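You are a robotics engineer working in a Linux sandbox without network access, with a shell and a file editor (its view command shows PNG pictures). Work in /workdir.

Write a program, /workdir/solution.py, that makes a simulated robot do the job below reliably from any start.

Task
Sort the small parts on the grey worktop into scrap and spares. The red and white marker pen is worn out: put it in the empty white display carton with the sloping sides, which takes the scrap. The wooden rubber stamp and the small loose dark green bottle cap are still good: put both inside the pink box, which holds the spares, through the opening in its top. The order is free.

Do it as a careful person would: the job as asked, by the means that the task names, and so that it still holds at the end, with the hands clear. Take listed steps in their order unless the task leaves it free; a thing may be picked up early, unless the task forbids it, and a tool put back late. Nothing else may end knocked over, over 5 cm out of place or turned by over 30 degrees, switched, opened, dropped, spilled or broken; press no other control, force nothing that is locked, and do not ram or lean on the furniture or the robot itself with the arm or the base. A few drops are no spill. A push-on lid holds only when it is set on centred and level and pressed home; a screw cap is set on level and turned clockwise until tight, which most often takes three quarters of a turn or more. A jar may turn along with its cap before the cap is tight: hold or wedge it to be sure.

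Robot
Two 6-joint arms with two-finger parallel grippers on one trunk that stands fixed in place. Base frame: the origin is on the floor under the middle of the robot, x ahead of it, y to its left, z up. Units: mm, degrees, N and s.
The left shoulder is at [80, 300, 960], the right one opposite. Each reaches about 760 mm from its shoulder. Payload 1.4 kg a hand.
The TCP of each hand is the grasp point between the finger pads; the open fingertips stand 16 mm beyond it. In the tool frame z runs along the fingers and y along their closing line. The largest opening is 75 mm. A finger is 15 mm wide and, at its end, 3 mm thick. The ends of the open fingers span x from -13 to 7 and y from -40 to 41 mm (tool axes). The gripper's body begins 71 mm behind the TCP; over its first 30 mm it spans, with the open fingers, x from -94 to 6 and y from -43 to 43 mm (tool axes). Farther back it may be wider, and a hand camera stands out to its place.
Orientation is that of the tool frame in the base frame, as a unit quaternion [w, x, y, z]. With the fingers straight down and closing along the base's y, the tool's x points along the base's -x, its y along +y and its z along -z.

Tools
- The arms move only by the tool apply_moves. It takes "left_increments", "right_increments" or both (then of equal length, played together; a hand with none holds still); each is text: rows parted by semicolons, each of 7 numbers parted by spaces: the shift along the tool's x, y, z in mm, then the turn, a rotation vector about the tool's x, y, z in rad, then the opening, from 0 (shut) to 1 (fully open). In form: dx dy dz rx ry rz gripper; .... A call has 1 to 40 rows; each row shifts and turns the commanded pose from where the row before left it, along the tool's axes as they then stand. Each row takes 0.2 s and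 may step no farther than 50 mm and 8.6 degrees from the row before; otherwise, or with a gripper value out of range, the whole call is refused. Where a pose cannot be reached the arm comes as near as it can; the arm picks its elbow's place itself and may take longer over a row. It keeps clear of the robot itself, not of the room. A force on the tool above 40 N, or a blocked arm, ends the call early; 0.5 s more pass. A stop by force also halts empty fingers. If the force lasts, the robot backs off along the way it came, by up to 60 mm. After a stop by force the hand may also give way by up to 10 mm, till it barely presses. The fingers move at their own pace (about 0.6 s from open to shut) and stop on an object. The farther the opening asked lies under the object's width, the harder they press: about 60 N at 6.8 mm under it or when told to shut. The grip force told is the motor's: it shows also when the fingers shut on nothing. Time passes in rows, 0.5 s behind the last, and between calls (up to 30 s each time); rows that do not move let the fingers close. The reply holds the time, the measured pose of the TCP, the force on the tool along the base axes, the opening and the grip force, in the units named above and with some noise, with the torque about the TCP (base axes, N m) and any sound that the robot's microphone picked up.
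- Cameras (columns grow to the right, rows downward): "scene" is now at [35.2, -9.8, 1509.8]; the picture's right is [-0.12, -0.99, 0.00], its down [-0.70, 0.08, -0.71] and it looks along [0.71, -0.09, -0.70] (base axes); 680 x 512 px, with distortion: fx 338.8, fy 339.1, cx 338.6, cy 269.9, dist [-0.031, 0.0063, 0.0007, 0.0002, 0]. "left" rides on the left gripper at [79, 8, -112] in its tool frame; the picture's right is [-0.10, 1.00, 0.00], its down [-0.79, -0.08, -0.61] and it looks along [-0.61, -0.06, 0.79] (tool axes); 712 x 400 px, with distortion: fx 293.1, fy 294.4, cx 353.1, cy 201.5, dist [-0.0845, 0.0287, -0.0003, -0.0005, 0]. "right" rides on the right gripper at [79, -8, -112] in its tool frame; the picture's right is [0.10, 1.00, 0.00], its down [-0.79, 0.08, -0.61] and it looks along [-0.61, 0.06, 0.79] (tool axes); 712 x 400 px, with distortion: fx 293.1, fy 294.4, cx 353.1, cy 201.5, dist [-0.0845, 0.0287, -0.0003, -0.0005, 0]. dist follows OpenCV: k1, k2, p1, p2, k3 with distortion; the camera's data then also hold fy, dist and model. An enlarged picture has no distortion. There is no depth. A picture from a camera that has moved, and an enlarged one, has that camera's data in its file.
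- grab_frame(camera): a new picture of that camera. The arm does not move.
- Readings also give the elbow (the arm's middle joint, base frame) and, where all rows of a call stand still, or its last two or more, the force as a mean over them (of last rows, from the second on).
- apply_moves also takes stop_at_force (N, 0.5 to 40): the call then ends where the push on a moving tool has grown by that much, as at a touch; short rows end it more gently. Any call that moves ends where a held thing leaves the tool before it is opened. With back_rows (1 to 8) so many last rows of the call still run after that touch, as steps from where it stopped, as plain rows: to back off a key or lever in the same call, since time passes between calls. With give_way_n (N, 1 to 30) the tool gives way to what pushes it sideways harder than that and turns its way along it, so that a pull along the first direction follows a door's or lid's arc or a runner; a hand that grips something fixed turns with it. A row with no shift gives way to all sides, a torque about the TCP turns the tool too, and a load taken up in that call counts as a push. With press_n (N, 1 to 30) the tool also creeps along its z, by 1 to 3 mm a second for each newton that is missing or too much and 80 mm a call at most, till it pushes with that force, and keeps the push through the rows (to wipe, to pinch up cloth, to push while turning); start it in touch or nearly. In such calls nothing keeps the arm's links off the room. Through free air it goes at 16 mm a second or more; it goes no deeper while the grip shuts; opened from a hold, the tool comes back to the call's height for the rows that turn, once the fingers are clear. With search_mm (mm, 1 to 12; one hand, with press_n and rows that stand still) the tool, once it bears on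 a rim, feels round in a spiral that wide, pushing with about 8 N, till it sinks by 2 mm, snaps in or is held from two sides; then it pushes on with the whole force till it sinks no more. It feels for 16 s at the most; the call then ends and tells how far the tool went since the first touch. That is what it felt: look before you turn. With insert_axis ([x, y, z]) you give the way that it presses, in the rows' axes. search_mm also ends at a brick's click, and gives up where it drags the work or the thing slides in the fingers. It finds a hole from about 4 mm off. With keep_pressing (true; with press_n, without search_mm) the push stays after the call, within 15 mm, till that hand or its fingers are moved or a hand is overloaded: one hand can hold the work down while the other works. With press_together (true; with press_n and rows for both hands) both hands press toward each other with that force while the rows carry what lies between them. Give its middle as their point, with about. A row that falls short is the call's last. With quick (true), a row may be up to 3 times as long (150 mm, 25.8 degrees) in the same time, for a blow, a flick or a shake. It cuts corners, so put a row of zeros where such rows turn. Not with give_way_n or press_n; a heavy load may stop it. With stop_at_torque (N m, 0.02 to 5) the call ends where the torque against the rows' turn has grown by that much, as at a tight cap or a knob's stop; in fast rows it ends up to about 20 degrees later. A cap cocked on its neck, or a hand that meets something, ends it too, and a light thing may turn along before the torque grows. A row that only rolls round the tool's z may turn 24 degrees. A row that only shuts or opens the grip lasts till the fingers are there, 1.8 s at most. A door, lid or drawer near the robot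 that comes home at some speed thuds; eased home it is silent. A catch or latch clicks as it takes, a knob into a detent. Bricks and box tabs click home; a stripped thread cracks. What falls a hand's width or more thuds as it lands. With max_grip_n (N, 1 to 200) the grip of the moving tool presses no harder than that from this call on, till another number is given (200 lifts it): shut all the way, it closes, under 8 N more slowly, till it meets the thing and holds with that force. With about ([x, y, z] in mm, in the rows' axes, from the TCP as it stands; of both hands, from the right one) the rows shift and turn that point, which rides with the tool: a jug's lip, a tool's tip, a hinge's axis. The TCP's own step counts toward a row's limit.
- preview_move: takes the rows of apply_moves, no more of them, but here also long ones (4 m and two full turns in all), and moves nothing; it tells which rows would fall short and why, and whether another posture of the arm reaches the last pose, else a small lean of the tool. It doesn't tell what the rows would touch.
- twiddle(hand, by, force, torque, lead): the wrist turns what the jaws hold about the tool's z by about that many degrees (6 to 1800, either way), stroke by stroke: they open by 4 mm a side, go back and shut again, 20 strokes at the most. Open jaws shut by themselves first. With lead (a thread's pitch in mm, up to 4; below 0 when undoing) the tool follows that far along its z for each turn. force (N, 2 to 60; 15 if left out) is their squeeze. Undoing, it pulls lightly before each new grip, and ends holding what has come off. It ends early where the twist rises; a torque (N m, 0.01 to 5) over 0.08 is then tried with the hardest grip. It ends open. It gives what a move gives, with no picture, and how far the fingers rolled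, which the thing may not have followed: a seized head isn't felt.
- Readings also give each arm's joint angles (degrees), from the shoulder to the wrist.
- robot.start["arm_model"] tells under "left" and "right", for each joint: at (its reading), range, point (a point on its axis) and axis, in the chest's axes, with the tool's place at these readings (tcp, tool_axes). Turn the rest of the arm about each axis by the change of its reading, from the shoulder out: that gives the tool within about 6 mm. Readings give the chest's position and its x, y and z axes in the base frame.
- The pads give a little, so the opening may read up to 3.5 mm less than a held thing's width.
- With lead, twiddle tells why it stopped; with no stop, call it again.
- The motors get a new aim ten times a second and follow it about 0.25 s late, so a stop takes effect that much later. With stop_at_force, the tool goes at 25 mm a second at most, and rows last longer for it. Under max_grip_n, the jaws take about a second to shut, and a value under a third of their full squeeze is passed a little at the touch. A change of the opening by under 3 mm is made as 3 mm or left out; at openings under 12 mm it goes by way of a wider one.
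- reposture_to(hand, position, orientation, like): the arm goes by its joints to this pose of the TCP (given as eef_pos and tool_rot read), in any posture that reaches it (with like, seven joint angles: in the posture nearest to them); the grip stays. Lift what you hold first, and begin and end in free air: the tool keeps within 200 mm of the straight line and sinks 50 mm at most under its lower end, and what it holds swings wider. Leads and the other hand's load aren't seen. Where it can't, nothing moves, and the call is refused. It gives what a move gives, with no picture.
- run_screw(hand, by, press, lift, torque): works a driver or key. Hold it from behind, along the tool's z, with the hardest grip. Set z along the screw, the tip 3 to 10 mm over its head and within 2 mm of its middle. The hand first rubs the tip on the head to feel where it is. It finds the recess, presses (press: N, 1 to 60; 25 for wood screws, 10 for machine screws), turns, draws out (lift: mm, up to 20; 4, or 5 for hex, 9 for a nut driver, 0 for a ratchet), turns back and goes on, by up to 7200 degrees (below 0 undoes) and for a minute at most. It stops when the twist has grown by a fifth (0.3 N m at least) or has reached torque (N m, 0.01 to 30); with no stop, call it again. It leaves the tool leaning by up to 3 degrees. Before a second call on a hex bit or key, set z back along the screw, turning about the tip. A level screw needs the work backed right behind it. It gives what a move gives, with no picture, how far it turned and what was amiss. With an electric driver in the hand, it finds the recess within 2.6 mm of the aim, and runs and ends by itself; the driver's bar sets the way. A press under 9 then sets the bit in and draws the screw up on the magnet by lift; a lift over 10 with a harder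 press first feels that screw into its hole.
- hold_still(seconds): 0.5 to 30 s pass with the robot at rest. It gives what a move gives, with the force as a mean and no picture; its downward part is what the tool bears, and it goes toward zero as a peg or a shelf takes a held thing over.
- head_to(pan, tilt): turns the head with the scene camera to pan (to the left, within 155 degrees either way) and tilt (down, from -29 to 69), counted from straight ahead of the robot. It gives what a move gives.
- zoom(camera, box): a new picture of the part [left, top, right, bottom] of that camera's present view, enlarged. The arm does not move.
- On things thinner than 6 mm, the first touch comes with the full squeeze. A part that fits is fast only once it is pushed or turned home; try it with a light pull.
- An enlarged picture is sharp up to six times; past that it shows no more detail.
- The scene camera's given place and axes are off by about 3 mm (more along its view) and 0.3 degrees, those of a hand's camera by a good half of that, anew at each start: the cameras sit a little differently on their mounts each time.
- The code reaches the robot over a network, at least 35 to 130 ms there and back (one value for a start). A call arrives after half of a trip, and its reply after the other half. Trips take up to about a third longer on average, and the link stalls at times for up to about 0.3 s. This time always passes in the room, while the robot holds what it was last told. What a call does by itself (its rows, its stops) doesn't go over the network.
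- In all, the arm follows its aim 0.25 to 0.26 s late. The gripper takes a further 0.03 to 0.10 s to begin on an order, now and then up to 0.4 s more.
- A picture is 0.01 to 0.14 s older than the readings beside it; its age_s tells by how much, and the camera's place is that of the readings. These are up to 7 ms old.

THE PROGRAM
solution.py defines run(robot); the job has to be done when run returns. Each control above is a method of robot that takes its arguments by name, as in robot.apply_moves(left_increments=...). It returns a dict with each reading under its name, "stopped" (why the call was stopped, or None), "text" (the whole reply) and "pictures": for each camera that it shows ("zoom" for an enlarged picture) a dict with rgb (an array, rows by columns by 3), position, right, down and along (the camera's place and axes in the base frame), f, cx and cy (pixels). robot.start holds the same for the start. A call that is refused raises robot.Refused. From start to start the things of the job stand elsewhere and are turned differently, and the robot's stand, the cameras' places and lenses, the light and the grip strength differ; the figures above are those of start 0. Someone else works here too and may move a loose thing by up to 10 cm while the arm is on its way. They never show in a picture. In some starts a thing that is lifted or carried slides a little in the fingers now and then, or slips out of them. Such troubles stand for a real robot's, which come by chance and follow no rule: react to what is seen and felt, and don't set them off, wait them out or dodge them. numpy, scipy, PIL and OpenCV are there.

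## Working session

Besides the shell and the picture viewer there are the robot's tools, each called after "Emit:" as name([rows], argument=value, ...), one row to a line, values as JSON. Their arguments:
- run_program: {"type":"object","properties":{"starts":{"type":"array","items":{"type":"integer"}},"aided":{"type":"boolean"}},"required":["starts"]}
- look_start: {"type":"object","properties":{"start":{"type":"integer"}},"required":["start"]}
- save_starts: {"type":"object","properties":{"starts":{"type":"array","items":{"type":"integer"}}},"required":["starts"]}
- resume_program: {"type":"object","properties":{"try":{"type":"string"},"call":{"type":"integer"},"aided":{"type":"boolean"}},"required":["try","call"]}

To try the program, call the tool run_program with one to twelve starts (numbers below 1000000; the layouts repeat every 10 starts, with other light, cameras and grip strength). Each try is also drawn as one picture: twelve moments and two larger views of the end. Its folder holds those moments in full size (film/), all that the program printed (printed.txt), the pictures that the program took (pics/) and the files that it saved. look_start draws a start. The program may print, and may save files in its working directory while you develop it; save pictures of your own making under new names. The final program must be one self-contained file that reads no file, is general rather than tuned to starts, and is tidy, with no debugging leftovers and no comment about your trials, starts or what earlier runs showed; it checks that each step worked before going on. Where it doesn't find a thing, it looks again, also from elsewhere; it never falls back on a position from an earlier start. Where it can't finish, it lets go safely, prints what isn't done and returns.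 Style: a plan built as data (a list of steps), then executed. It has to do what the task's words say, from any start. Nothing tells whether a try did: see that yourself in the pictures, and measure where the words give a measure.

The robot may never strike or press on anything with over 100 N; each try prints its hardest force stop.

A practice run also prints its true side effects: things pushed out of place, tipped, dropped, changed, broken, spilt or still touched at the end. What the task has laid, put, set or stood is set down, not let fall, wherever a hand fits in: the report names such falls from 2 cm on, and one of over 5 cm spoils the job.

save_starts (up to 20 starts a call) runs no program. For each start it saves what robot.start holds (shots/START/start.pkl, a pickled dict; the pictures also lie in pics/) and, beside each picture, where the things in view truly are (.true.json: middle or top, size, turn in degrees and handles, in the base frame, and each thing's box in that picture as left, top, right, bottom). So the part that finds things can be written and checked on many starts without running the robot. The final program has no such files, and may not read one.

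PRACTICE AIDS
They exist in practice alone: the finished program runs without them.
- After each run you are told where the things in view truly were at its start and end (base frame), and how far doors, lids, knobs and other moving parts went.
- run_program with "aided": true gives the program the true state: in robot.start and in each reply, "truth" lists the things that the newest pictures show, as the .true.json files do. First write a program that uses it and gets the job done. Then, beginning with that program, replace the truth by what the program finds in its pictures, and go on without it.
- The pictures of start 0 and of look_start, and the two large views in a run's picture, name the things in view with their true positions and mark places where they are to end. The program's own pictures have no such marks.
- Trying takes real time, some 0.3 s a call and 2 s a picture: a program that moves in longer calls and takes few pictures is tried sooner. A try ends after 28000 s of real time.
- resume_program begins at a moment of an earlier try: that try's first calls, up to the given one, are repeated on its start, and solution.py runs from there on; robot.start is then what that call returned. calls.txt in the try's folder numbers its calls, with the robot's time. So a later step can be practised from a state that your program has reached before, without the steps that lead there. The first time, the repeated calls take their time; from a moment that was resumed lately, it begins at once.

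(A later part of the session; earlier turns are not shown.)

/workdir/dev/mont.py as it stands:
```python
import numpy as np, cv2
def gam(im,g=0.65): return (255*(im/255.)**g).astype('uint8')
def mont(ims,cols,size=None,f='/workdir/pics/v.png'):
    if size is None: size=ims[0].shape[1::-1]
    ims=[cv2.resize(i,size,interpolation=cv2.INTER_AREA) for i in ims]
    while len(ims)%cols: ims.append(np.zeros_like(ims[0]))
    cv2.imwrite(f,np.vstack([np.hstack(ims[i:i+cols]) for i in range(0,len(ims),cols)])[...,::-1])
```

```bash
cd /workdir; cat dev/p6_scene.py dev/p7_job.py dev/dbg.py
```

```text
# ---------------------------------------------------------------- where the things are

WIDE, NEAR, CLOSE = ((mm,) * 3 + (degrees,) * 3 for mm, degrees in ((9, 3), (4, 1.2), (2, 0.6)))
HEAD_POSES = [(0, 48), (-25, 50), (25, 50)]
LIKELY = 1.25   # how well a thing has to fit a picture to count as found, and to end the search
SURE = {BOX: 1.55, CARTON: 1.4, STAMP: 1.6, CAP: 1.6, PEN: 1.6}


class Scene:
    """Where the things are, kept up to date from the pictures. A held thing is not among them."""

    def __init__(self, robot):
        self.robot, self.things, self.rng = robot, {}, np.random.default_rng(0)
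        self.head = self.whole = self.wide = None

    def turn_head(self, head):
        if head != self.head:
            self.robot.head_to(pan=head[0], tilt=head[1])
            self.whole, self.head = View(self.robot.grab_frame(camera="scene")["pictures"]["scene"]), head
        self.wide = self.zoom(np.array([590.0, head[0] * 9.0, TOP]), 0.58, self.wide and self.wide.grey)

    def zoom(self, point, half_width, grey):
        """An enlarged picture round a point; its half width is given as a tangent."""
        half = self.whole.focal[0] * half_width * np.array([1, 0.753])
        centre = np.clip(self.whole.project(point[None])[0], half, self.whole.rgb.shape[1::-1] - half)
        box = [int(v) for v in (*(centre - half), *(centre + half))]
        return View(self.robot.zoom(camera="scene", box=box)["pictures"]["zoom"], grey)

    def move(self, shape, pose):
        """Notes a thing's new pose; what is in a container goes along with it."""
        for part in PARTS:
            if PARTS[part].home is shape and is_home(part, self.things):
                self.things[part] = pose @ invert(self.things[shape]) @ self.things[part]
        self.things[shape] = pose

    def spot(self, view, shape, known):
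        """Looks for a thing in a picture, first where it was. Gives how well it fits, and its pose."""
        screens = screens_of(known, shape)
        places = [(shape.rests[:1], WORK_AREA, TOP), (shape.rests[1:], WORK_AREA, TOP)]
        if shape in PARTS and BOX in known:
            on_top = [(middle - 80, middle + 80) for middle in known[BOX][:2, 3]]
            places.append((shape.rests, on_top, TOP + BOX.corners[:, 2].max()))
        found = [(0.0, None)]
        if shape in self.things:
            found.append(settle(view, shape, self.things[shape], screens, (4, 2, 2)))
        for rests, area, level in places:
            if max(quality for quality, _ in found) < SURE[shape]:
                found += [settle(view, shape, pose, screens, (4, 2, 2))
                          for _, pose in search(view, shape, rests, area, level, screens)]
        return max(found, key=lambda entry: entry[0])

    def find(self, shape, known):
        quality, pose = self.spot(self.wide, shape, known)
        if quality > LIKELY - 0.3:
            close = self.zoom(carry(pose, shape.middle[None])[0], max(0.17, shape.radius / 400), self.wide.grey)
            closer, pose = settle(close, shape, pose, screens_of(known, shape))
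            quality = max(quality, closer)
        return quality, pose

    def survey(self, shapes):
        """Finds the things anew, from other head poses too if need be. Gives those that are missing.

        What was put into a container may be hidden there, and stays there unless it clearly shows elsewhere."""
        seen = {}
        for head in HEAD_POSES:
            self.turn_head(head)
            for shape in [shape for shape in shapes if shape not in seen]:
                put_away = is_home(shape, self.things)
                quality, pose = self.find(shape, seen)
                if quality > (SURE[shape] if put_away else LIKELY):
                    self.move(shape, pose)
                if quality > LIKELY or put_away:
                    seen[shape] = self.things[shape]
            if len(seen) == len(shapes):
                break
        self.things.clear()
        self.things.update(seen)
        return [shape for shape in shapes if shape not in seen]

    def look(self, arm, target, spread):
        """Finds from the hand's picture where the hand and its load truly are. Tells if the target is in its place."""
        view = View(self.robot.grab_frame(camera=arm.side)["pictures"][arm.side], arm.grey)
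        arm.grey, arm.read, view.pose = view.grey, view.pose @ invert(arm.mount), arm.mount
        view.cover(fingers(arm.width) + PALM, np.eye(4))
        if arm.holding:
            if spread is not CLOSE:
                self.look_at_load(arm, view)
            view.cover(arm.holding.solids, invert(arm.grip))
        camera = Freedom(arm.pose @ arm.mount, spread, arm.pose[:3, 3])
        align(view, camera, self.things, self.rng)
        freedoms = {shape: Freedom(pose, on_level(2.0, 1.0)) for shape, pose in self.things.items()}
        support = fit_edges(view, camera, freedoms)
        self.last = view, camera, freedoms, support
        met = [shape for shape, (share, count) in support.items() if share >= 0.45 and count >= 12]
        if not met or (target and target not in met):
            return False
        arm.correct(arm.read, camera.fitted() @ invert(arm.mount))
        for shape in met:
            self.move(shape, freedoms[shape].fitted())
        return True

    def look_at_load(self, arm, view):
        """Finds how the held thing sits in the fingers: it may have slid or turned."""
        load = invert(arm.grip)
        for spread in ((2.5, 1.0, 2.5, 1.5, 5.0, 1.5), (7.0, 1.5, 7.0, 4.0, 15.0, 4.0)):
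            camera = Freedom(arm.mount, spread, np.zeros(3))
            align(view, camera, {arm.holding: load}, self.rng)
            share, count = fit_edges(view, camera, {arm.holding: Freedom(load, FIXED)})[arm.holding]
            self.last_load = share, count, camera.step
            if share >= 0.6 and count >= 12:
                arm.grip = arm.grip @ camera.fitted() @ invert(arm.mount)
                break


# ---------------------------------------------------------------- doing it

TALLEST = CARTON.corners[:, 2].max()


class Job:
    def __init__(self, robot):
        self.arms = {side: Arm(robot, side) for side in ("left", "right")}
        self.scene = Scene(robot)
        self.known_area = self.spots = None

    def planner(self):
        things = self.scene.things
        if self.known_area is None:
            corners = np.vstack([carry(pose, shape.corners) for shape, pose in things.items()])
            low, high = corners.min(0), corners.max(0)
            self.known_area = (low[0] - 20, high[0] + 20), (low[1] - 200, high[1] + 120)
            hull = ConvexHull([pose[:2, 3] for pose in things.values()], qhull_options="QJ").equations
            spots = np.column_stack(grid(*(np.arange(*span, 10.0) for span in WORK_AREA)))
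            self.spots = spots[(spots @ hull[:, :2].T + hull[:, 2]).max(1) < 15]
        return Planner(list(self.arms.values()), dict(things), self.known_area, self.spots)

    @staticmethod
    def body(arm):
        """Points on the hand and its load, in the tool frame."""
        load = [carry(invert(arm.grip), arm.holding.hull)] if arm.holding else []
        return np.vstack([*hand_points(arm.opening), *load])

    def need(self, arm, terrain, poses, margin):
        """How far each pose must rise for the hand and its load to keep the margin."""
        return terrain.lifts(poses, self.body(arm), [(margin, margin)])[0]

    def travel(self, arm, goal, above=TALLEST):
        """Rises, crosses over the things and at least that high over the worktop, and comes down to the goal."""
        terrain = self.planner().terrain() if self.scene.things else None
        start = arm.pose
        for height in np.arange(max(start[2, 3], goal[2, 3]), TOP + 250, 10.0).tolist() or [start[2, 3]]:
            up, down = (arm.climb(pose, height - pose[2, 3]) for pose in (start, goal))
            across = np.array(arm.swing(up[-1], down[-1]))
            if terrain is None or (carry(across, self.body(arm))[..., 2].min() > TOP + above + arm.doubt * (above > 0)
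                                   and self.need(arm, terrain, across, arm.doubt + 4).max() < 4):
                break
        self.go(arm, up[1:] + list(across) + down[::-1])

    @staticmethod
    def go(arm, path, **options):
        stopped = arm.follow(path, **options)
        if stopped:
            raise Trouble(f"the {arm.side} arm was stopped: {stopped}")

    def park(self, arm):
        if np.abs(difference(arm.pose, arm.parked)).max() > 25:
            self.travel(arm, arm.parked, 0 if arm.holding else TALLEST)

    def hover(self, arm, goal, terrain, margin):
        return arm.within_reach(shift(z=max(self.need(arm, terrain, goal, margin)[0], 25)) @ goal)

    def viewpoint(self, arm, goal, middle):
        """A pose above and behind the goal from which the hand's camera sees that point well."""
        terrain = self.planner().terrain()
        back = -unit((goal @ arm.mount)[:3, 2] * (1, 1, 0))
        options = []
        for distance in np.arange(20, 181, 20):
            pose = self.hover(arm, shift(*back * distance) @ goal, terrain, arm.doubt)
            _, down, ahead = carry(invert(pose @ arm.mount), middle[None])[0]
            options.append((max(abs(down) / ahead, 0.38) + distance / 5000, pose))
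        return min(options, key=lambda option: option[0])[1]

    def check(self, arm, target, spread):
        if not self.scene.look(arm, target, spread) and target:
            raise Trouble(f"the {target.name} is not where it was")

    def sight(self, arm, goal, target, above):
        """Goes to where the hand's camera has the goal before it, and finds where the hand truly is."""
        middle = self.scene.things[target][:3, 3] if target else goal[:3, 3]
        self.travel(arm, self.viewpoint(arm, goal, middle), above)
        self.check(arm, target, WIDE if arm.doubt > 20 else NEAR)
        arm.doubt = 20

    def creep(self, arm, goal):
        """Goes over the goal and straight down to it, in short moves that each make up for the last one's miss."""
        height = arm.pose[2, 3] - goal[2, 3]
        for rise in [*np.linspace(height, 0, int(abs(height) / 14) + 2), 0, 0, 0]:
            pose = shift(z=rise) @ goal
            if np.abs(difference(arm.pose, pose)).max() > 1.2 and arm.inch(pose, stop_at_force=22):
                break
        miss = difference(arm.pose, goal)
        if np.hypot(*miss[:2]) > 5 or abs(miss[2]) > 9:
            raise Trouble(f"the {arm.side} hand does not get to its goal")

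    def hover_over(self, arm, goal, target):
        self.travel(arm, self.hover(arm, goal, self.planner().terrain(), 14), 0)
        self.check(arm, target, NEAR)

    def lower(self, arm, goal, target):
        """Brings the hand down to goal(), which follows the target as the hand's camera sees it."""
        if arm.pose[2, 3] - goal()[2, 3] > 18:
            self.creep(arm, shift(z=14) @ goal())
            self.scene.look(arm, target, CLOSE)
        self.creep(arm, goal())

    def take(self, arm, step):
        part, things = PARTS[step.shape], self.scene.things
        arm.set_jaws(part.open_to_take)
        for approach in (lambda goal: self.sight(arm, goal, part.shape, TALLEST),
                         lambda goal: self.hover_over(arm, goal, part.shape)):
            step = self.planner().renew(arm, step)
            if step is None:
                raise Trouble(f"the {arm.side} hand cannot take the {part.shape.name}")
            approach(things[part.shape] @ step.grasp)
        self.lower(arm, lambda: things[part.shape] @ step.grasp, part.shape)
        self.scene.look(arm, part.shape, CLOSE)
        arm.set_jaws(0, max_grip_n=part.squeeze)
        if not part.width - 7 < arm.width < part.width + 4:
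            arm.set_jaws(part.open_to_take)
            raise Trouble(f"the {part.shape.name} was not caught")
        arm.holding, arm.grip = part.shape, invert(things.pop(part.shape)) @ arm.pose
        arm.grip = arm.grip @ shift(y=(invert(arm.grip) @ step.grasp)[1, 3])

    def put(self, arm, goals, container):
        part, things = PARTS[arm.holding], self.scene.things
        above = container.corners[:, 2].max() if container else 0

        def choose(steady):
            planner = self.planner()
            pose = planner.release(arm, goals(planner), steady)
            if pose is None:
                raise Trouble(f"the {arm.side} hand cannot set the {part.shape.name} down there")
            own = invert(things[container]) @ pose if container else pose
            return lambda: (things[container] @ own if container else own) @ arm.grip

        self.sight(arm, choose(0)(), container, above)
        self.hover_over(arm, choose(0.03)(), container)
        goal = choose(0.3)
        self.lower(arm, goal, container)
        self.let_go(arm, container)

    def let_go(self, arm, container):
        shape, arm.holding = arm.holding, None
        self.scene.things[shape] = come_to_rest(shape, arm.pose @ invert(arm.grip), container)
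        arm.set_jaws(PARTS[shape].open_to_leave)
        self.go(arm, arm.climb(arm.pose, 45), pace=12, keep_lag=True)

    def take_stock(self):
        """Clears the view and finds all things that are not in a hand."""
        for arm in self.arms.values():
            self.park(arm)
        held = [arm.holding for arm in self.arms.values()]
        return self.scene.survey([shape for shape in SHAPES if shape not in held])

    def carry_out(self, step):
        arm = self.arms[step.side]
        self.take(arm, step)
        for _ in range(3):
            try:
                self.put(arm, lambda planner: planner.goals(step), step.container)
                break
            except Trouble as trouble:
                print(trouble)
                arm.set_jaws(0)
                if arm.width < PARTS[step.shape].width - 10:
                    self.let_go(arm, None)
                    raise Trouble(f"the {step.shape.name} has slipped out")
                self.take_stock()
        self.take_stock()
        if step.shape not in self.scene.things or (step.container and not is_home(step.shape, self.scene.things)):
            raise Trouble(f"the {step.shape.name} is not where it was put")


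def run(robot):
    job = Job(robot)
    for _ in range(8):
        try:
            job.take_stock()
            things = job.scene.things
            plan = job.planner().plan([shape for shape in PARTS if shape in things and PARTS[shape].home in things
                                       and not is_home(shape, things)])
            for step in plan:
                job.carry_out(step)
            break
        except Trouble as trouble:
            print(trouble)


import pickle, time, builtins
def print(*a):
    with open('log.txt', 'a') as f: builtins.print(*a, file=f)
def gam(im, g=0.65): return (255 * (np.clip(im, 0, 255) / 255.) ** g).astype('uint8')
def draw(view, things, cam):
    im = gam(view.rgb)
    im[(view.margin > 0) & (view.margin < 1.5)] = (255, 255, 0)
    for sh, T in things.items():
        m = Marks(sh, T, cam[:3, 3], screens_of(things, sh), sh.grain / 3)
        for u in view.project(m.edges, cam):
            if abs(u).max() < 5000: cv2.circle(im, tuple(int(v) for v in np.round(u)), 1, (0, 255, 0), -1)
    return im
np.set_printoptions(suppress=True, precision=1, linewidth=200)
def desc(T):
    z = T[:3, 2]; return '%s tilt %d az %d yz %d' % (T[:3, 3].round(1), np.degrees(np.arccos(-z[2])), np.degrees(np.arctan2(z[1], z[0])), np.degrees(np.arcsin(T[2, 1])))
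COUNT = [0]; LOOKS = []
_look = Scene.look
def look(self, arm, target, spread):
    before = dict(things=dict((k.name, v) for k, v in self.things.items()), offset=arm.offset, twist=arm.twist, grip=arm.grip, holding=arm.holding and arm.holding.name, side=arm.side, target=target and target.name, spread=spread, mount=arm.mount, grey=arm.grey)
    ok = _look(self, arm, target, spread); view, cam, fr, sup = self.last; COUNT[0] += 1
    before['reply'] = self.robot.last_frame; LOOKS.append(before)
    print('  look', COUNT[0], arm.side, target and target.name, ok, desc(arm.pose), 'step', cam.step.round(1), ' '.join('%s %.2f/%d c%.2f' % (sh.name.split()[1][:3], *x, Marks(sh, fr[sh].fitted(), cam.fitted()[:3, 3], screens_of(self.things, sh)).colour_match(view, cam.fitted()[None], 1)[0]) for sh, x in sup.items() if x[1] > 5),
          ('load %.2f/%d %s' % (*self.last_load[:2], self.last_load[2].round(1))) if arm.holding else '')
    things = {sh: f.fitted() for sh, f in fr.items()}
    if arm.holding: things[arm.holding] = cam.fitted() @ invert(arm.mount) @ invert(arm.grip)
    cv2.imwrite('look%02d.jpg' % COUNT[0], draw(view, things, cam.fitted())[..., ::-1])
    return ok
Scene.look = look
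class Spy:
    def __init__(self, robot): self._r = robot; self.start = robot.start; self.Refused = robot.Refused; self.n = 0; self.verbose = False
    def __getattr__(self, name):
        f = getattr(self._r, name)
        def call(**kw):
            r = f(**kw); self.n += 1; self.last = r
            if name == 'grab_frame': self.last_frame = r
            if r.get('stopped'): print('  STOP call', self.n, r['stopped'])
            if name == 'apply_moves' and self.verbose:
                h = 'left' if 'left_increments' in kw else 'right'
                print('    call', self.n, 'rows', kw[h + '_increments'].count(';') + 1, r[h + '_eef_pos'], 'F', r[h + '_contact_force'], 'w', r[h + '_width'], r[h + '_grasp_force'])
            return r
        return call

def wrap(cls, name, before=None, after=None):
    f = getattr(cls, name)
    def g(self, *a, **k):
        if before: before(self, *a, **k)
        r = f(self, *a, **k)
        if after: after(self, r, *a, **k)
        return r
    setattr(cls, name, g)
wrap(Job, 'carry_out', lambda j, st: print('STEP call', j.scene.robot.n, st.shape.name, st.side, st.container and st.container.name, 'cost %.1f' % st.cost))
wrap(Job, 'take', None, lambda j, r, arm, st: print('  took call', j.scene.robot.n, 'width', arm.width, 'grip', desc(arm.grip)))
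wrap(Job, 'creep', None, lambda j, r, arm, goal: print('  creep miss', difference(arm.pose, goal).round(1), 'lag', difference(arm.read, arm.aim).round(1), 'F', j.scene.robot.last.get(arm.side + '_contact_force')))
wrap(Job, 'lower', None, lambda j, r, arm, goal, t: arm.holding and print('  release: lowest %.1f' % (carry(arm.pose @ invert(arm.grip), arm.holding.corners)[:, 2].min() - TOP), desc(arm.pose)))
wrap(Scene, 'survey', None, lambda s, r, shapes: print('  survey', ' | '.join('%s %s %.0f %.2f' % (sh.name.split()[1], T[:2, 3].round(), heading(T), QUAL.get(sh, 0)) for sh, T in s.things.items()), 'missing', [x.name for x in r]))
QUAL = {}
wrap(Scene, 'find', None, lambda s, r, shape, *a, **k: QUAL.__setitem__(shape, r[0]))
_run = run
def run(robot):
    try: _run(Spy(robot))
    finally: pickle.dump(LOOKS, open('looks.pkl', 'wb'))
SENT = []
wrap(Arm, 'send', None, lambda a, r, aims, **k: SENT.append((a.side, len(aims), a.inverse(a.seen(aims[-1]))[0], a.inverse(a.pose)[0], a.robot.last[a.side + '_joint angles'], a.robot.last['time_s'], k)))
_run2 = run
def run(robot):
    try: _run2(robot)
    finally: pickle.dump(SENT, open('sent.pkl', 'wb'))
```

```bash
cd /workdir; cat dev/s.py dev/m.py dev/tp.py dev/rl.py dev/x2.py; ls runs | tail -30; cat runs/011_start43/log.txt | cut -c1-220 | head -70
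```

```text
import sys,re,glob
for d in sorted(sum((glob.glob(f'/workdir/runs/{a}*') for a in sys.argv[1:]),[])):
    out=[]
    for l in open(d+'/log.txt'):
        l=l.rstrip()
        if l.startswith('STEP'): p=l.split(); out.append('\n   %s %s%s c%s:'%(p[4],p[5][0],'>None' if 'None' in l else '',p[-1]))
        elif l.startswith('  look'):
            m=re.match(r'  look (\d+) \w+ (None|\w+ \w+) (\w+)',l); t=m[2].split()[-1][:3]
            s=re.search(t+r' ([\d.]+)/(\d+) c(\S+)',l); ld=re.search(r'load ([\d.]+)/(\d+) \[(.*)\]',l)
            if m[3]=='False' or (s and float(s[1])<0.6): out.append('L%s%s(%s)'%(m[1],'FAIL' if m[3]=='False' else '',s[0] if s else ''))
            if ld and (float(ld[1])<0.7 or max(abs(float(v)) for v in ld[3].split())>4): out.append('L%s[%s]'%(m[1],re.sub(' +',' ',ld[0])))
        elif l.startswith('  creep'):
            v=[float(x) for x in re.search(r'miss \[(.*?)\]',l)[1].split()]
            if max(map(abs,v))>2: out.append('miss%s'%v[:3])
        elif l.startswith('  took'): out.append('w'+l.split()[4])
        elif l.startswith('  release'): out.append('low'+l.split()[2])
        elif l.startswith('  survey'):
            q=[(x.split()[0],x.split()[-1]) for x in l[9:l.index('missing')].split('|') if x.strip()]
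            out+=['%s=%s'%e for e in q if 0.9<float(e[1])<(1.4 if e[0]=='carton' else 1.62)]
            if '[]' not in l: out.append(l[l.index('missing'):])
        else: out.append('<<'+l.strip()[:150]+'>>')
    print(d.split('/')[-1],' '.join(out))
import sys,glob,cv2; sys.path.insert(0,'/workdir/dev')
from mont import *
d=sys.argv[1]; ims=[cv2.imread(f'{d}/look{int(k):02d}.jpg')[...,::-1] for k in sys.argv[2:]]
mont(ims,2 if len(ims)>1 else 1)
import sys,pickle,time,json,types
exec(''.join(open(f'dev/{f}.py').read() for f in ['p1_geom','p2_shapes','p3_see','p4_arm','p5_plan']))
NAMES={BOX:'pink sweets box',CARTON:'display carton',STAMP:'rubber stamp',CAP:'lid',PEN:'marker pen'}
def layout(s):
    tr={t['name']:t for t in json.load(open(f'shots/{s}/pics/000_scene.true.json'))['things']}
    return {sh:shift(*tr[NAMES[sh]]['centre'][:2],TOP)@turn('z',tr[NAMES[sh]]['yaw'])@sh.rests[0][0] for sh in SHAPES}
def planner(things,s=0):
    robot=types.SimpleNamespace(start=pickle.load(open(f'shots/{s}/start.pkl','rb'))); arms=[Arm(robot,h) for h in ('left','right')]
    P=np.vstack([carry(T,sh.corners) for sh,T in things.items()]); area=((P[:,0].min()-20,P[:,0].max()+20),(P[:,1].min()-200,P[:,1].max()+120))
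    hull=ConvexHull(np.array([T[:2,3] for T in things.values()])); g=np.c_[tuple(grid(np.arange(380,800,10.),np.arange(-400,400,10.)))]
    g=g[(g@hull.equations[:,:2].T+hull.equations[:,2]).max(1)<15]
    return Planner(arms,things,area,g)
def desc(T): 
    z=T[:3,2]; return 'tilt %d az %d yz %d'%(np.degrees(np.arccos(-z[2])),np.degrees(np.arctan2(z[1],z[0])),np.degrees(np.arcsin(T[2,1])))
def report(pl,steps):
    for st in steps:
        arm=[a for a in pl.arms if a.side==st.side][0]; part=PARTS[st.shape]; tool=pl.things[st.shape]@st.grasp
        costs,grasps=pl.taking(arm,part); k=np.abs(grasps-st.grasp).reshape(-1,16).max(1).argmin()
        c,d=leaving_costs(arm,part,pl.terrain(st.shape),st.goal[None],part.grips[k:k+1],45); t2=st.goal@part.grips[k]
        print('   ',st.shape.name,st.side,st.container and st.container.name,st.end,'cost %.1f take %.1f'%(st.cost,costs[k]),desc(tool),'room %d'%arm.inverse(tool)[1],'->',st.goal[:2,3].round(),desc(t2),'room %d'%arm.inverse(t2)[1],'leave %.1f drop %.0f tip %.0f'%(c[0,0],d[0,0],np.degrees(np.arccos(min(1,st.goal[2,2])))))
        pl=pl.moved(st.shape,st.goal)
if __name__=='__main__':
    for s in map(int,sys.argv[1:]):
        pl=planner(layout(s),s); t0=time.time()
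        if s==0:
            for a in pl.arms: q,room=a.inverse(a.parked); print(q.round(),room, np.abs(a.forward(q)-a.parked).max())
        steps=pl.plan([PEN,CAP,STAMP]); print(s,'%.0fs'%(time.time()-t0)); report(pl,steps); sys.stdout.flush()
"""replay of logged hand looks"""
import sys,pickle,types,glob,os
exec(''.join(open(f'/workdir/dev/{f}.py').read() for f in ['p1_geom','p2_shapes','p3_see','p4_arm','p5_plan','p6_scene']))
np.set_printoptions(suppress=True,precision=1,linewidth=200)
BY={s.name:s for s in SHAPES}
def desc(T):
    z = T[:3, 2]; return '%s tilt %.1f az %.1f yz %.1f' % (T[:3, 3].round(1), np.degrees(np.arccos(-z[2])), np.degrees(np.arctan2(z[1], z[0])), np.degrees(np.arcsin(T[2, 1])))
START=pickle.load(open('/workdir/shots/0/start.pkl','rb'))
def setup(l,width=None):
    robot=types.SimpleNamespace(start=START,grab_frame=lambda camera:l['reply'])
    arm=Arm(robot,l['side']); sc=Scene(robot)
    arm.offset,arm.twist,arm.grip,arm.mount,arm.grey=l['offset'],l['twist'],l['grip'],l['mount'],l['grey']
    arm.holding=BY.get(l['holding']); sc.things={BY[k]:v.copy() for k,v in l['things'].items()}
    t=BY.get(l['target'])
    arm.width=l.get('width') or (PARTS[arm.holding].width-1 if arm.holding else PARTS[t].open_to_take)
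    return sc,arm,t
import pickle,sys,numpy as np
np.set_printoptions(suppress=True,precision=1,linewidth=200)
d=sys.argv[1]; t0,t1=map(float,sys.argv[2:4])
S=pickle.load(open(d+'/sent.pkl','rb')); L=pickle.load(open(d+'/looks.pkl','rb'))
calls=[l.split() for l in open(d+'/calls.txt')]; T=[float(c[1]) for c in calls if c[3]=='grab_frame']
T=T[len(T)-len(L):]
ev=[(s[5],'send %s rows %d aim %s got %s %s'%(s[0],s[1],s[2],s[3],s[6])) for s in S]
for k,l in enumerate(L,1):
    p=l['reply']['pictures'][l['side']]; ev.append((T[k-1]+0.051,'look %d age %s pos %s along %s'%(k,p.get('age_s'),np.array(p['position']),np.round(p['along'],3).tolist())))
for t,e in sorted(ev):
    if t0<=t<=t1: print('%.2f'%t,e)
005_start27
005_start28
005_start29
006_start0
007_start0
008_start0
009_start1
009_start3
010_start30
010_start32
010_start34
010_start35
010_start36
010_start37
010_start38
010_start39
011_start40
011_start41
011_start42
011_start43
011_start44
011_start45
011_start46
011_start47
011_start48
011_start49
011_start51
011_start53
012_start43
013_start43
  survey box [681.  47.] 93 1.83 | carton [ 649. -274.] -4 1.72 | stamp [539. 113.] 164 1.88 | cap [ 493. -305.] -6 1.90 | pen [ 507. -164.] 43 1.93 missing []
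STEP call 10 marker pen right white carton cost 6.8
  look 1 right marker pen True [ 496.9 -165.1  944.3] tilt 14 az 40 yz -1 step [-5.   6.4 -1.6 -0.6 -1.5  2.9] box 1.00/40 c0.02 car 0.70/144 c0.39 sta 1.00/7 c0.14 pen 0.89/165 c0.85 
  look 2 right marker pen True [ 514.1 -153.4  921.7] tilt 20 az 42 yz 0 step [-0.6  1.8  0.7  0.1  0.1  0.3] box 1.00/38 c0.00 car 0.67/99 c0.27 sta 1.00/51 c0.93 pen 0.86/148 c0.82 
  creep miss [-0.1 -0.3  0.2 -0.1 -0.1  0. ] lag [ 1.   0.3 -1.4  0.1  0.3 -0.1] F [-0.3, 0.0, 0.6]
  look 3 right marker pen True [ 515.4 -156.9  903.2] tilt 20 az 43 yz 0 step [ 0.1 -0.6 -0.3  0.1 -0.  -0.1] box 1.00/34 c-0.10 car 0.71/87 c0.22 sta 1.00/49 c0.98 pen 0.89/157 c0.77 
  creep miss [ 0.1 -0.1 -0.7 -0.   0.  -0.3] lag [-0.6 -0.7 -7.4 -0.2  0.6 -0. ] F [-0.4, -0.3, 2.6]
  look 4 right marker pen True [ 515.  -156.9  890.5] tilt 20 az 42 yz 0 step [ 0.6 -0.4  0.6  0.1  0.  -0.1] box 1.00/27 c-0.01 car 0.73/79 c0.19 sta 1.00/41 c0.53 pen 0.83/160 c0.67 
  took call 25 width 15.8 grip [11.5 -0.   7.7] tilt 19 az 0 yz 0
  look 5 right white carton True [ 581.  -252.4  986.2] tilt 34 az -1 yz 29 step [-3.8  1.4 -0.1  0.6 -0.8  0.7] car 0.90/188 c0.41 cap 0.83/96 c0.92 load 0.82/82 [-0.5  0.3 -1.1 -0.1  0.7  0.1]
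  look 6 right white carton True [ 649.4 -303.8  980.7] tilt 37 az -2 yz 32 step [ 0.2 -0.2  0.   0.1 -0.3 -0.1] car 0.83/157 c0.47 load 0.99/82 [ 0.1  0.1  0.  -0.1 -0.  -0.2]
  creep miss [-0.4 -0.1  0.7  0.   0.1  0. ] lag [ 0.4 -1.2  8.5 -0.1 -0.6  0. ] F [6.6, -0.7, 1.3]
  look 7 right white carton True [ 651.2 -305.5  914.5] tilt 34 az -2 yz 29 step [ 0.3  0.1  0.5 -0.1  0.4 -0.1] car 0.86/169 c0.51 load 0.99/82 [ 0.1  0.1  0.  -0.1 -0.  -0.2]
  creep miss [ 0.7  0.1  1.1  0.1 -0.   0.1] lag [ 1.2 -2.4  6.1  0.2 -0.7 -0.1] F [4.8, -0.4, 1.1]
  release: lowest 12.0 [ 649.9 -305.6  898.9] tilt 35 az -2 yz 30
  survey box [681.  47.] 93 1.84 | carton [ 649. -274.] -4 1.57 | stamp [539. 113.] 165 1.86 | cap [ 493. -305.] -13 1.92 | pen [ 656. -290.] -57 1.89 missing []
STEP call 53 rubber stamp left pink box cost 3.7
  look 8 left rubber stamp True [374.3 206.6 938.4] tilt 59 az -24 yz -1 step [ -3.5   4.5 -19.    1.3   5.3   0.6] box 0.97/186 c0.82 car 0.64/162 c0.32 sta 1.00/182 c0.76 cap 0.89/95 c0.61 
  look 9 left rubber stamp True [541.  117.6 963.8] tilt 65 az -24 yz 1 step [ 3.5  2.  -1.4  1.1 -0.1 -0.4] box 0.72/176 c0.78 car 0.66/158 c0.40 sta 0.82/101 c0.84 
  creep miss [-0.4  0.6  0.1 -0.1 -0.1  0. ] lag [ 0.5 -1.4  1.1 -0.1 -0.1 -0.2] F [-3.1, 0.3, -0.8]
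  look 10 left rubber stamp True [536.3 113.4 942.5] tilt 64 az -24 yz 0 step [ 0.4 -0.1 -0.7  0.2 -0.1 -0. ] box 0.77/126 c0.69 car 0.62/156 c0.41 sta 0.86/162 c0.82 
  creep miss [-0.8  0.3  0.3 -0.1  0.2  0.1] lag [-2.  -0.3 -4.7 -0.2  0.8 -0.1] F [0.1, -0.2, 2.1]
  look 11 left rubber stamp True [537.4 112.6 929.3] tilt 65 az -24 yz 0 step [ 0.4 -1.2  0.2 -0.3 -0.1  0.1] box 0.82/109 c0.68 car 0.65/154 c0.52 sta 0.84/185 c0.70 
  took call 68 width 30.4 grip [ 2.6 -0.5 59.6] tilt 65 az 170 yz 0
  look 12 left pink box True [519.3 132.  963. ] tilt 65 az -15 yz 0 step [-2.8 -0.3 -0.4  0.5 -0.2  0.9] box 0.83/172 c0.83 car 0.62/126 c0.39 load 0.84/150 [ 0.5 -1.4 -1.  -0.2  0.   0.2]
  look 13 left pink box True [689.6  68.7 992.7] tilt 65 az -16 yz 0 step [-0.2 -0.1 -3.4  0.4 -0.2 -0.1] box 0.78/74 c0.99 car 0.54/35 c-0.05 load 0.90/150 [ 0.1 -0.2 -0.8  0.2  0.2  0.3]
  creep miss [ 0.2  0.2  1.3 -0.  -0.1 -0.2] lag [ 2.4 -1.1  7.3 -0.4 -1.2 -0.3] F [-5.9, 2.4, -1.7]
  look 14 left pink box True [690.2  70.4 951.9] tilt 65 az -16 yz 0 step [0.3 1.2 1.2 0.2 0.1 0.2] box 0.67/162 c1.00 car 0.70/15 c0.16 load 0.90/150 [ 0.1 -0.2 -0.8  0.2  0.2  0.3]
  creep miss [-0.4  0.4 -0.4  0.1  0.1  0. ] lag [ 0.3 -0.  -4.9  0.1  0.   0.1] F [0.6, 0.0, 1.4]
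  release: lowest 8.9 [691.4  68.2 938.8] tilt 65 az -16 yz 0
  survey box [681.  47.] 93 1.70 | carton [ 649. -274.] -4 1.58 | stamp [699.  71.] -9 1.77 | cap [ 493. -305.] -15 1.92 | pen [ 656. -290.] -57 1.88 missing []
STEP call 90 bottle cap right None cost 37.5
  look 15 right bottle cap True [ 472.  -310.5  944.4] tilt 35 az 0 yz 0 step [ 2.9 -2.9  2.5 -0.2 -0.4 -0.8] box 0.98/185 c0.53 car 0.78/147 c0.52 sta 0.50/50 c0.48 cap 1.00/97 c0.83 pen 1.00/77 c0.90 
  look 16 right bottle cap True [ 490.5 -304.1  933.2] tilt 30 az 0 yz 0 step [ 0.4  0.2 -0.6  0.1  0.1  0. ] box 0.97/177 c0.53 car 0.77/131 c0.40 sta 0.54/48 c0.56 cap 1.00/97 c0.87 pen 0.98/65 c0.83 
  creep miss [ 0.4 -0.8  0.3 -0.1 -0.4 -0. ] lag [-0.8  0.7 -6.5 -0.3  0.4  0.5] F [0.4, 0.1, 1.9]
  look 17 right bottle cap True [ 490.2 -302.3  907.6] tilt 29 az 0 yz 0 step [-0.2  0.   0.3  0.   0.  -0.1] box 0.96/170 c0.59 car 0.84/95 c0.38 sta 0.48/44 c0.50 cap 1.00/97 c0.72 pen 1.00/32 c0.93 
  creep miss [ 0.5 -0.7 -0.6  0.2  0.1 -0.2] lag [-0.7 -0.5 -6.4 -0.   0.7  0.3] F [0.0, -1.3, 2.3]
  look 18 right bottle cap True [ 490.3 -302.3  894.4] tilt 30 az 0 yz 0 step [-0.3 -0.1  0.2 -0.  -0.  -0. ] box 0.98/167 c0.62 car 0.80/79 c0.28 sta 0.39/41 c0.54 cap 1.00/96 c0.57 pen 1.00/27 c0.94 
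  took call 102 width 23.1 grip [-4.2 -1.1 23.1] tilt 30 az 14 yz 0
  look 19 right None True [486.4 -19.6 921.5] tilt 29 az 17 yz 0 step [-1.5 -2.1 -0.8  0.5  0.6  0.5] box 0.85/46 c0.76 car 0.69/91 c0.33 sta 0.94/16 c0.64 load 1.00/45 [-0.3  0.2 -1.2 -0.1  0.3 -0. ]
  look 20 right None True [505.  -10.4 923.7] tilt 29 az 16 yz 0 step [ 0.2 -0.4  0.2 -0.2  0.3  0.5] box 0.68/69 c0.77 car 0.73/80 c0.29 sta 0.95/21 c0.57 load 1.00/45 [ 0.1  0.  -0.2  0.   0.4 -0.1]
  creep miss [ 0.5  0.   0.1 -0.1 -0.2  0.2] lag [ 0.4 -0.6 -1.9 -0.6 -0.1  0.2] F [-4.6, -3.7, -1.0]
  look 21 right None True [504.5 -11.2 908.8] tilt 29 az 15 yz 0 step [ 0.1 -0.4 -0.   0.2  0.  -0. ] box 0.90/39 c0.80 car 0.67/67 c0.25 sta 1.00/7 c0.40 load 1.00/45 [ 0.1  0.  -0.2  0.   0.4 -0.1]
  creep miss [-0.1 -0.1  0.1 -0.2 -0.1  0.1] lag [-0.7 -1.4 -8.5 -0.8  0.2 -0.1] F [0.0, -0.7, 1.9]
  release: lowest -0.1 [505.4 -10.9 894.4] tilt 29 az 15 yz 0
  survey box [681.  47.] 93 1.71 | carton [ 649. -274.] -4 1.59 | stamp [699.  71.] -9 1.77 | cap [508.  -8.] 2 1.91 | pen [ 656. -290.] -57 1.87 missing []
STEP call 122 bottle cap left pink box cost 20.7
  look 22 left bottle cap True [489.   14.8 938.8] tilt 38 az -36 yz -1 step [ 0.3  6.5  6.7 -0.7  1.4 -0.2] box 0.73/158 c0.71 car 0.75/115 c0.17 sta 0.97/68 c0.80 cap 0.97/97 c0.81 
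  look 23 left bottle cap True [503.8  -1.8 930.7] tilt 39 az -35 yz 0 step [ 0.   1.5 -0.1 -0.   0.2 -0.2] box 0.64/163 c0.71 car 0.52/116 c-0.01 sta 1.00/66 c0.81 cap 0.97/96 c0.84 
  creep miss [-0.4  0.7  0.2 -0.1  0.  -0.1] lag [-2.7  0.5 -7.7  0.7  0.4 -0.4] F [0.7, 0.3, 1.2]
  look 24 left bottle cap True [503.   -5.9 911.2] tilt 40 az -34 yz 0 step [-0.7  0.7  0.4  0.  -0.4 -0. ] box 0.71/158 c0.72 car 0.63/103 c0.19 sta 0.67/51 c0.84 cap 0.93/96 c0.59 
  creep miss [-0.5  0.4 -1.   0.1 -0.  -0. ] lag [-0.9 -1.   4.4 -0.3 -0.3 -0.2] F [-0.8, 0.5, -0.8]
  look 25 left bottle cap True [502.5  -7.  897.2] tilt 40 az -35 yz 0 step [-0.9 -0.5 -1.1  0.1 -0.3 -0. ] box 0.78/153 c0.76 car 0.59/71 c0.19 sta 0.30/46 c0.79 cap 0.91/96 c0.68 
  took call 137 width 23.1 grip [-3.3  2.6 27.8] tilt 40 az -37 yz 0
  look 26 left pink box True [567.2  63.4 941.7] tilt 49 az -3 yz -6 step [ 0.2 -1.2 -1.6  2.6 -1.4  0.1] box 0.87/141 c0.71 car 0.60/55 c0.11 sta 0.62/13 c0.68 load 1.00/54 [ 0.9 -1.1 -0.7  0.6  0.5 -0.3]
  look 27 left pink box True [635.1  66.2 938.3] tilt 43 az -9 yz 3 step [ -9.    0.8 -25.   -0.2   3.1  -0.4] box 0.75/161 c0.78 car 0.68/54 c-0.09 sta 0.86/41 c0.32 load 0.46/44 [ 5.7 -0.2  4.8 -0.3 -6.3  0.4]
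  creep miss [ 0.4 -0.3  1.1  0.1  0.   0. ] lag [ 0.8  1.9 13.9 -0.8 -1.1  0.2] F [3.5, -2.3, -0.6]
  look 28 left pink box False [640.6  65.4 933. ] tilt 48 az -14 yz -10 step [ 3.4 -0.2  2.5  0.2 -0.3  1. ] box 0.11/176 c0.82 car 0.25/44 c-0.01 sta 0.06/16 c-0.32 load 0.46/44 [ 5.7 -0.2  4.8 -0.3 -6.3  0.4]
  creep miss [-0.6 -0.4 -0.1  0.2  0.2 -0.1] lag [ 0.1  1.6 11.3 -0.6 -0.8  0.2] F [7.6, -3.2, 1.4]
  release: lowest 21.2 [641.7  65.6 920.4] tilt 48 az -14 yz -10
  survey box [681.  47.] 93 1.70 | carton [ 649. -274.] -4 1.58 | stamp [699.  71.] -9 1.75 | cap [651.  60.] 33 0.82 | pen [ 656. -290.] -57 1.88 missing []
```

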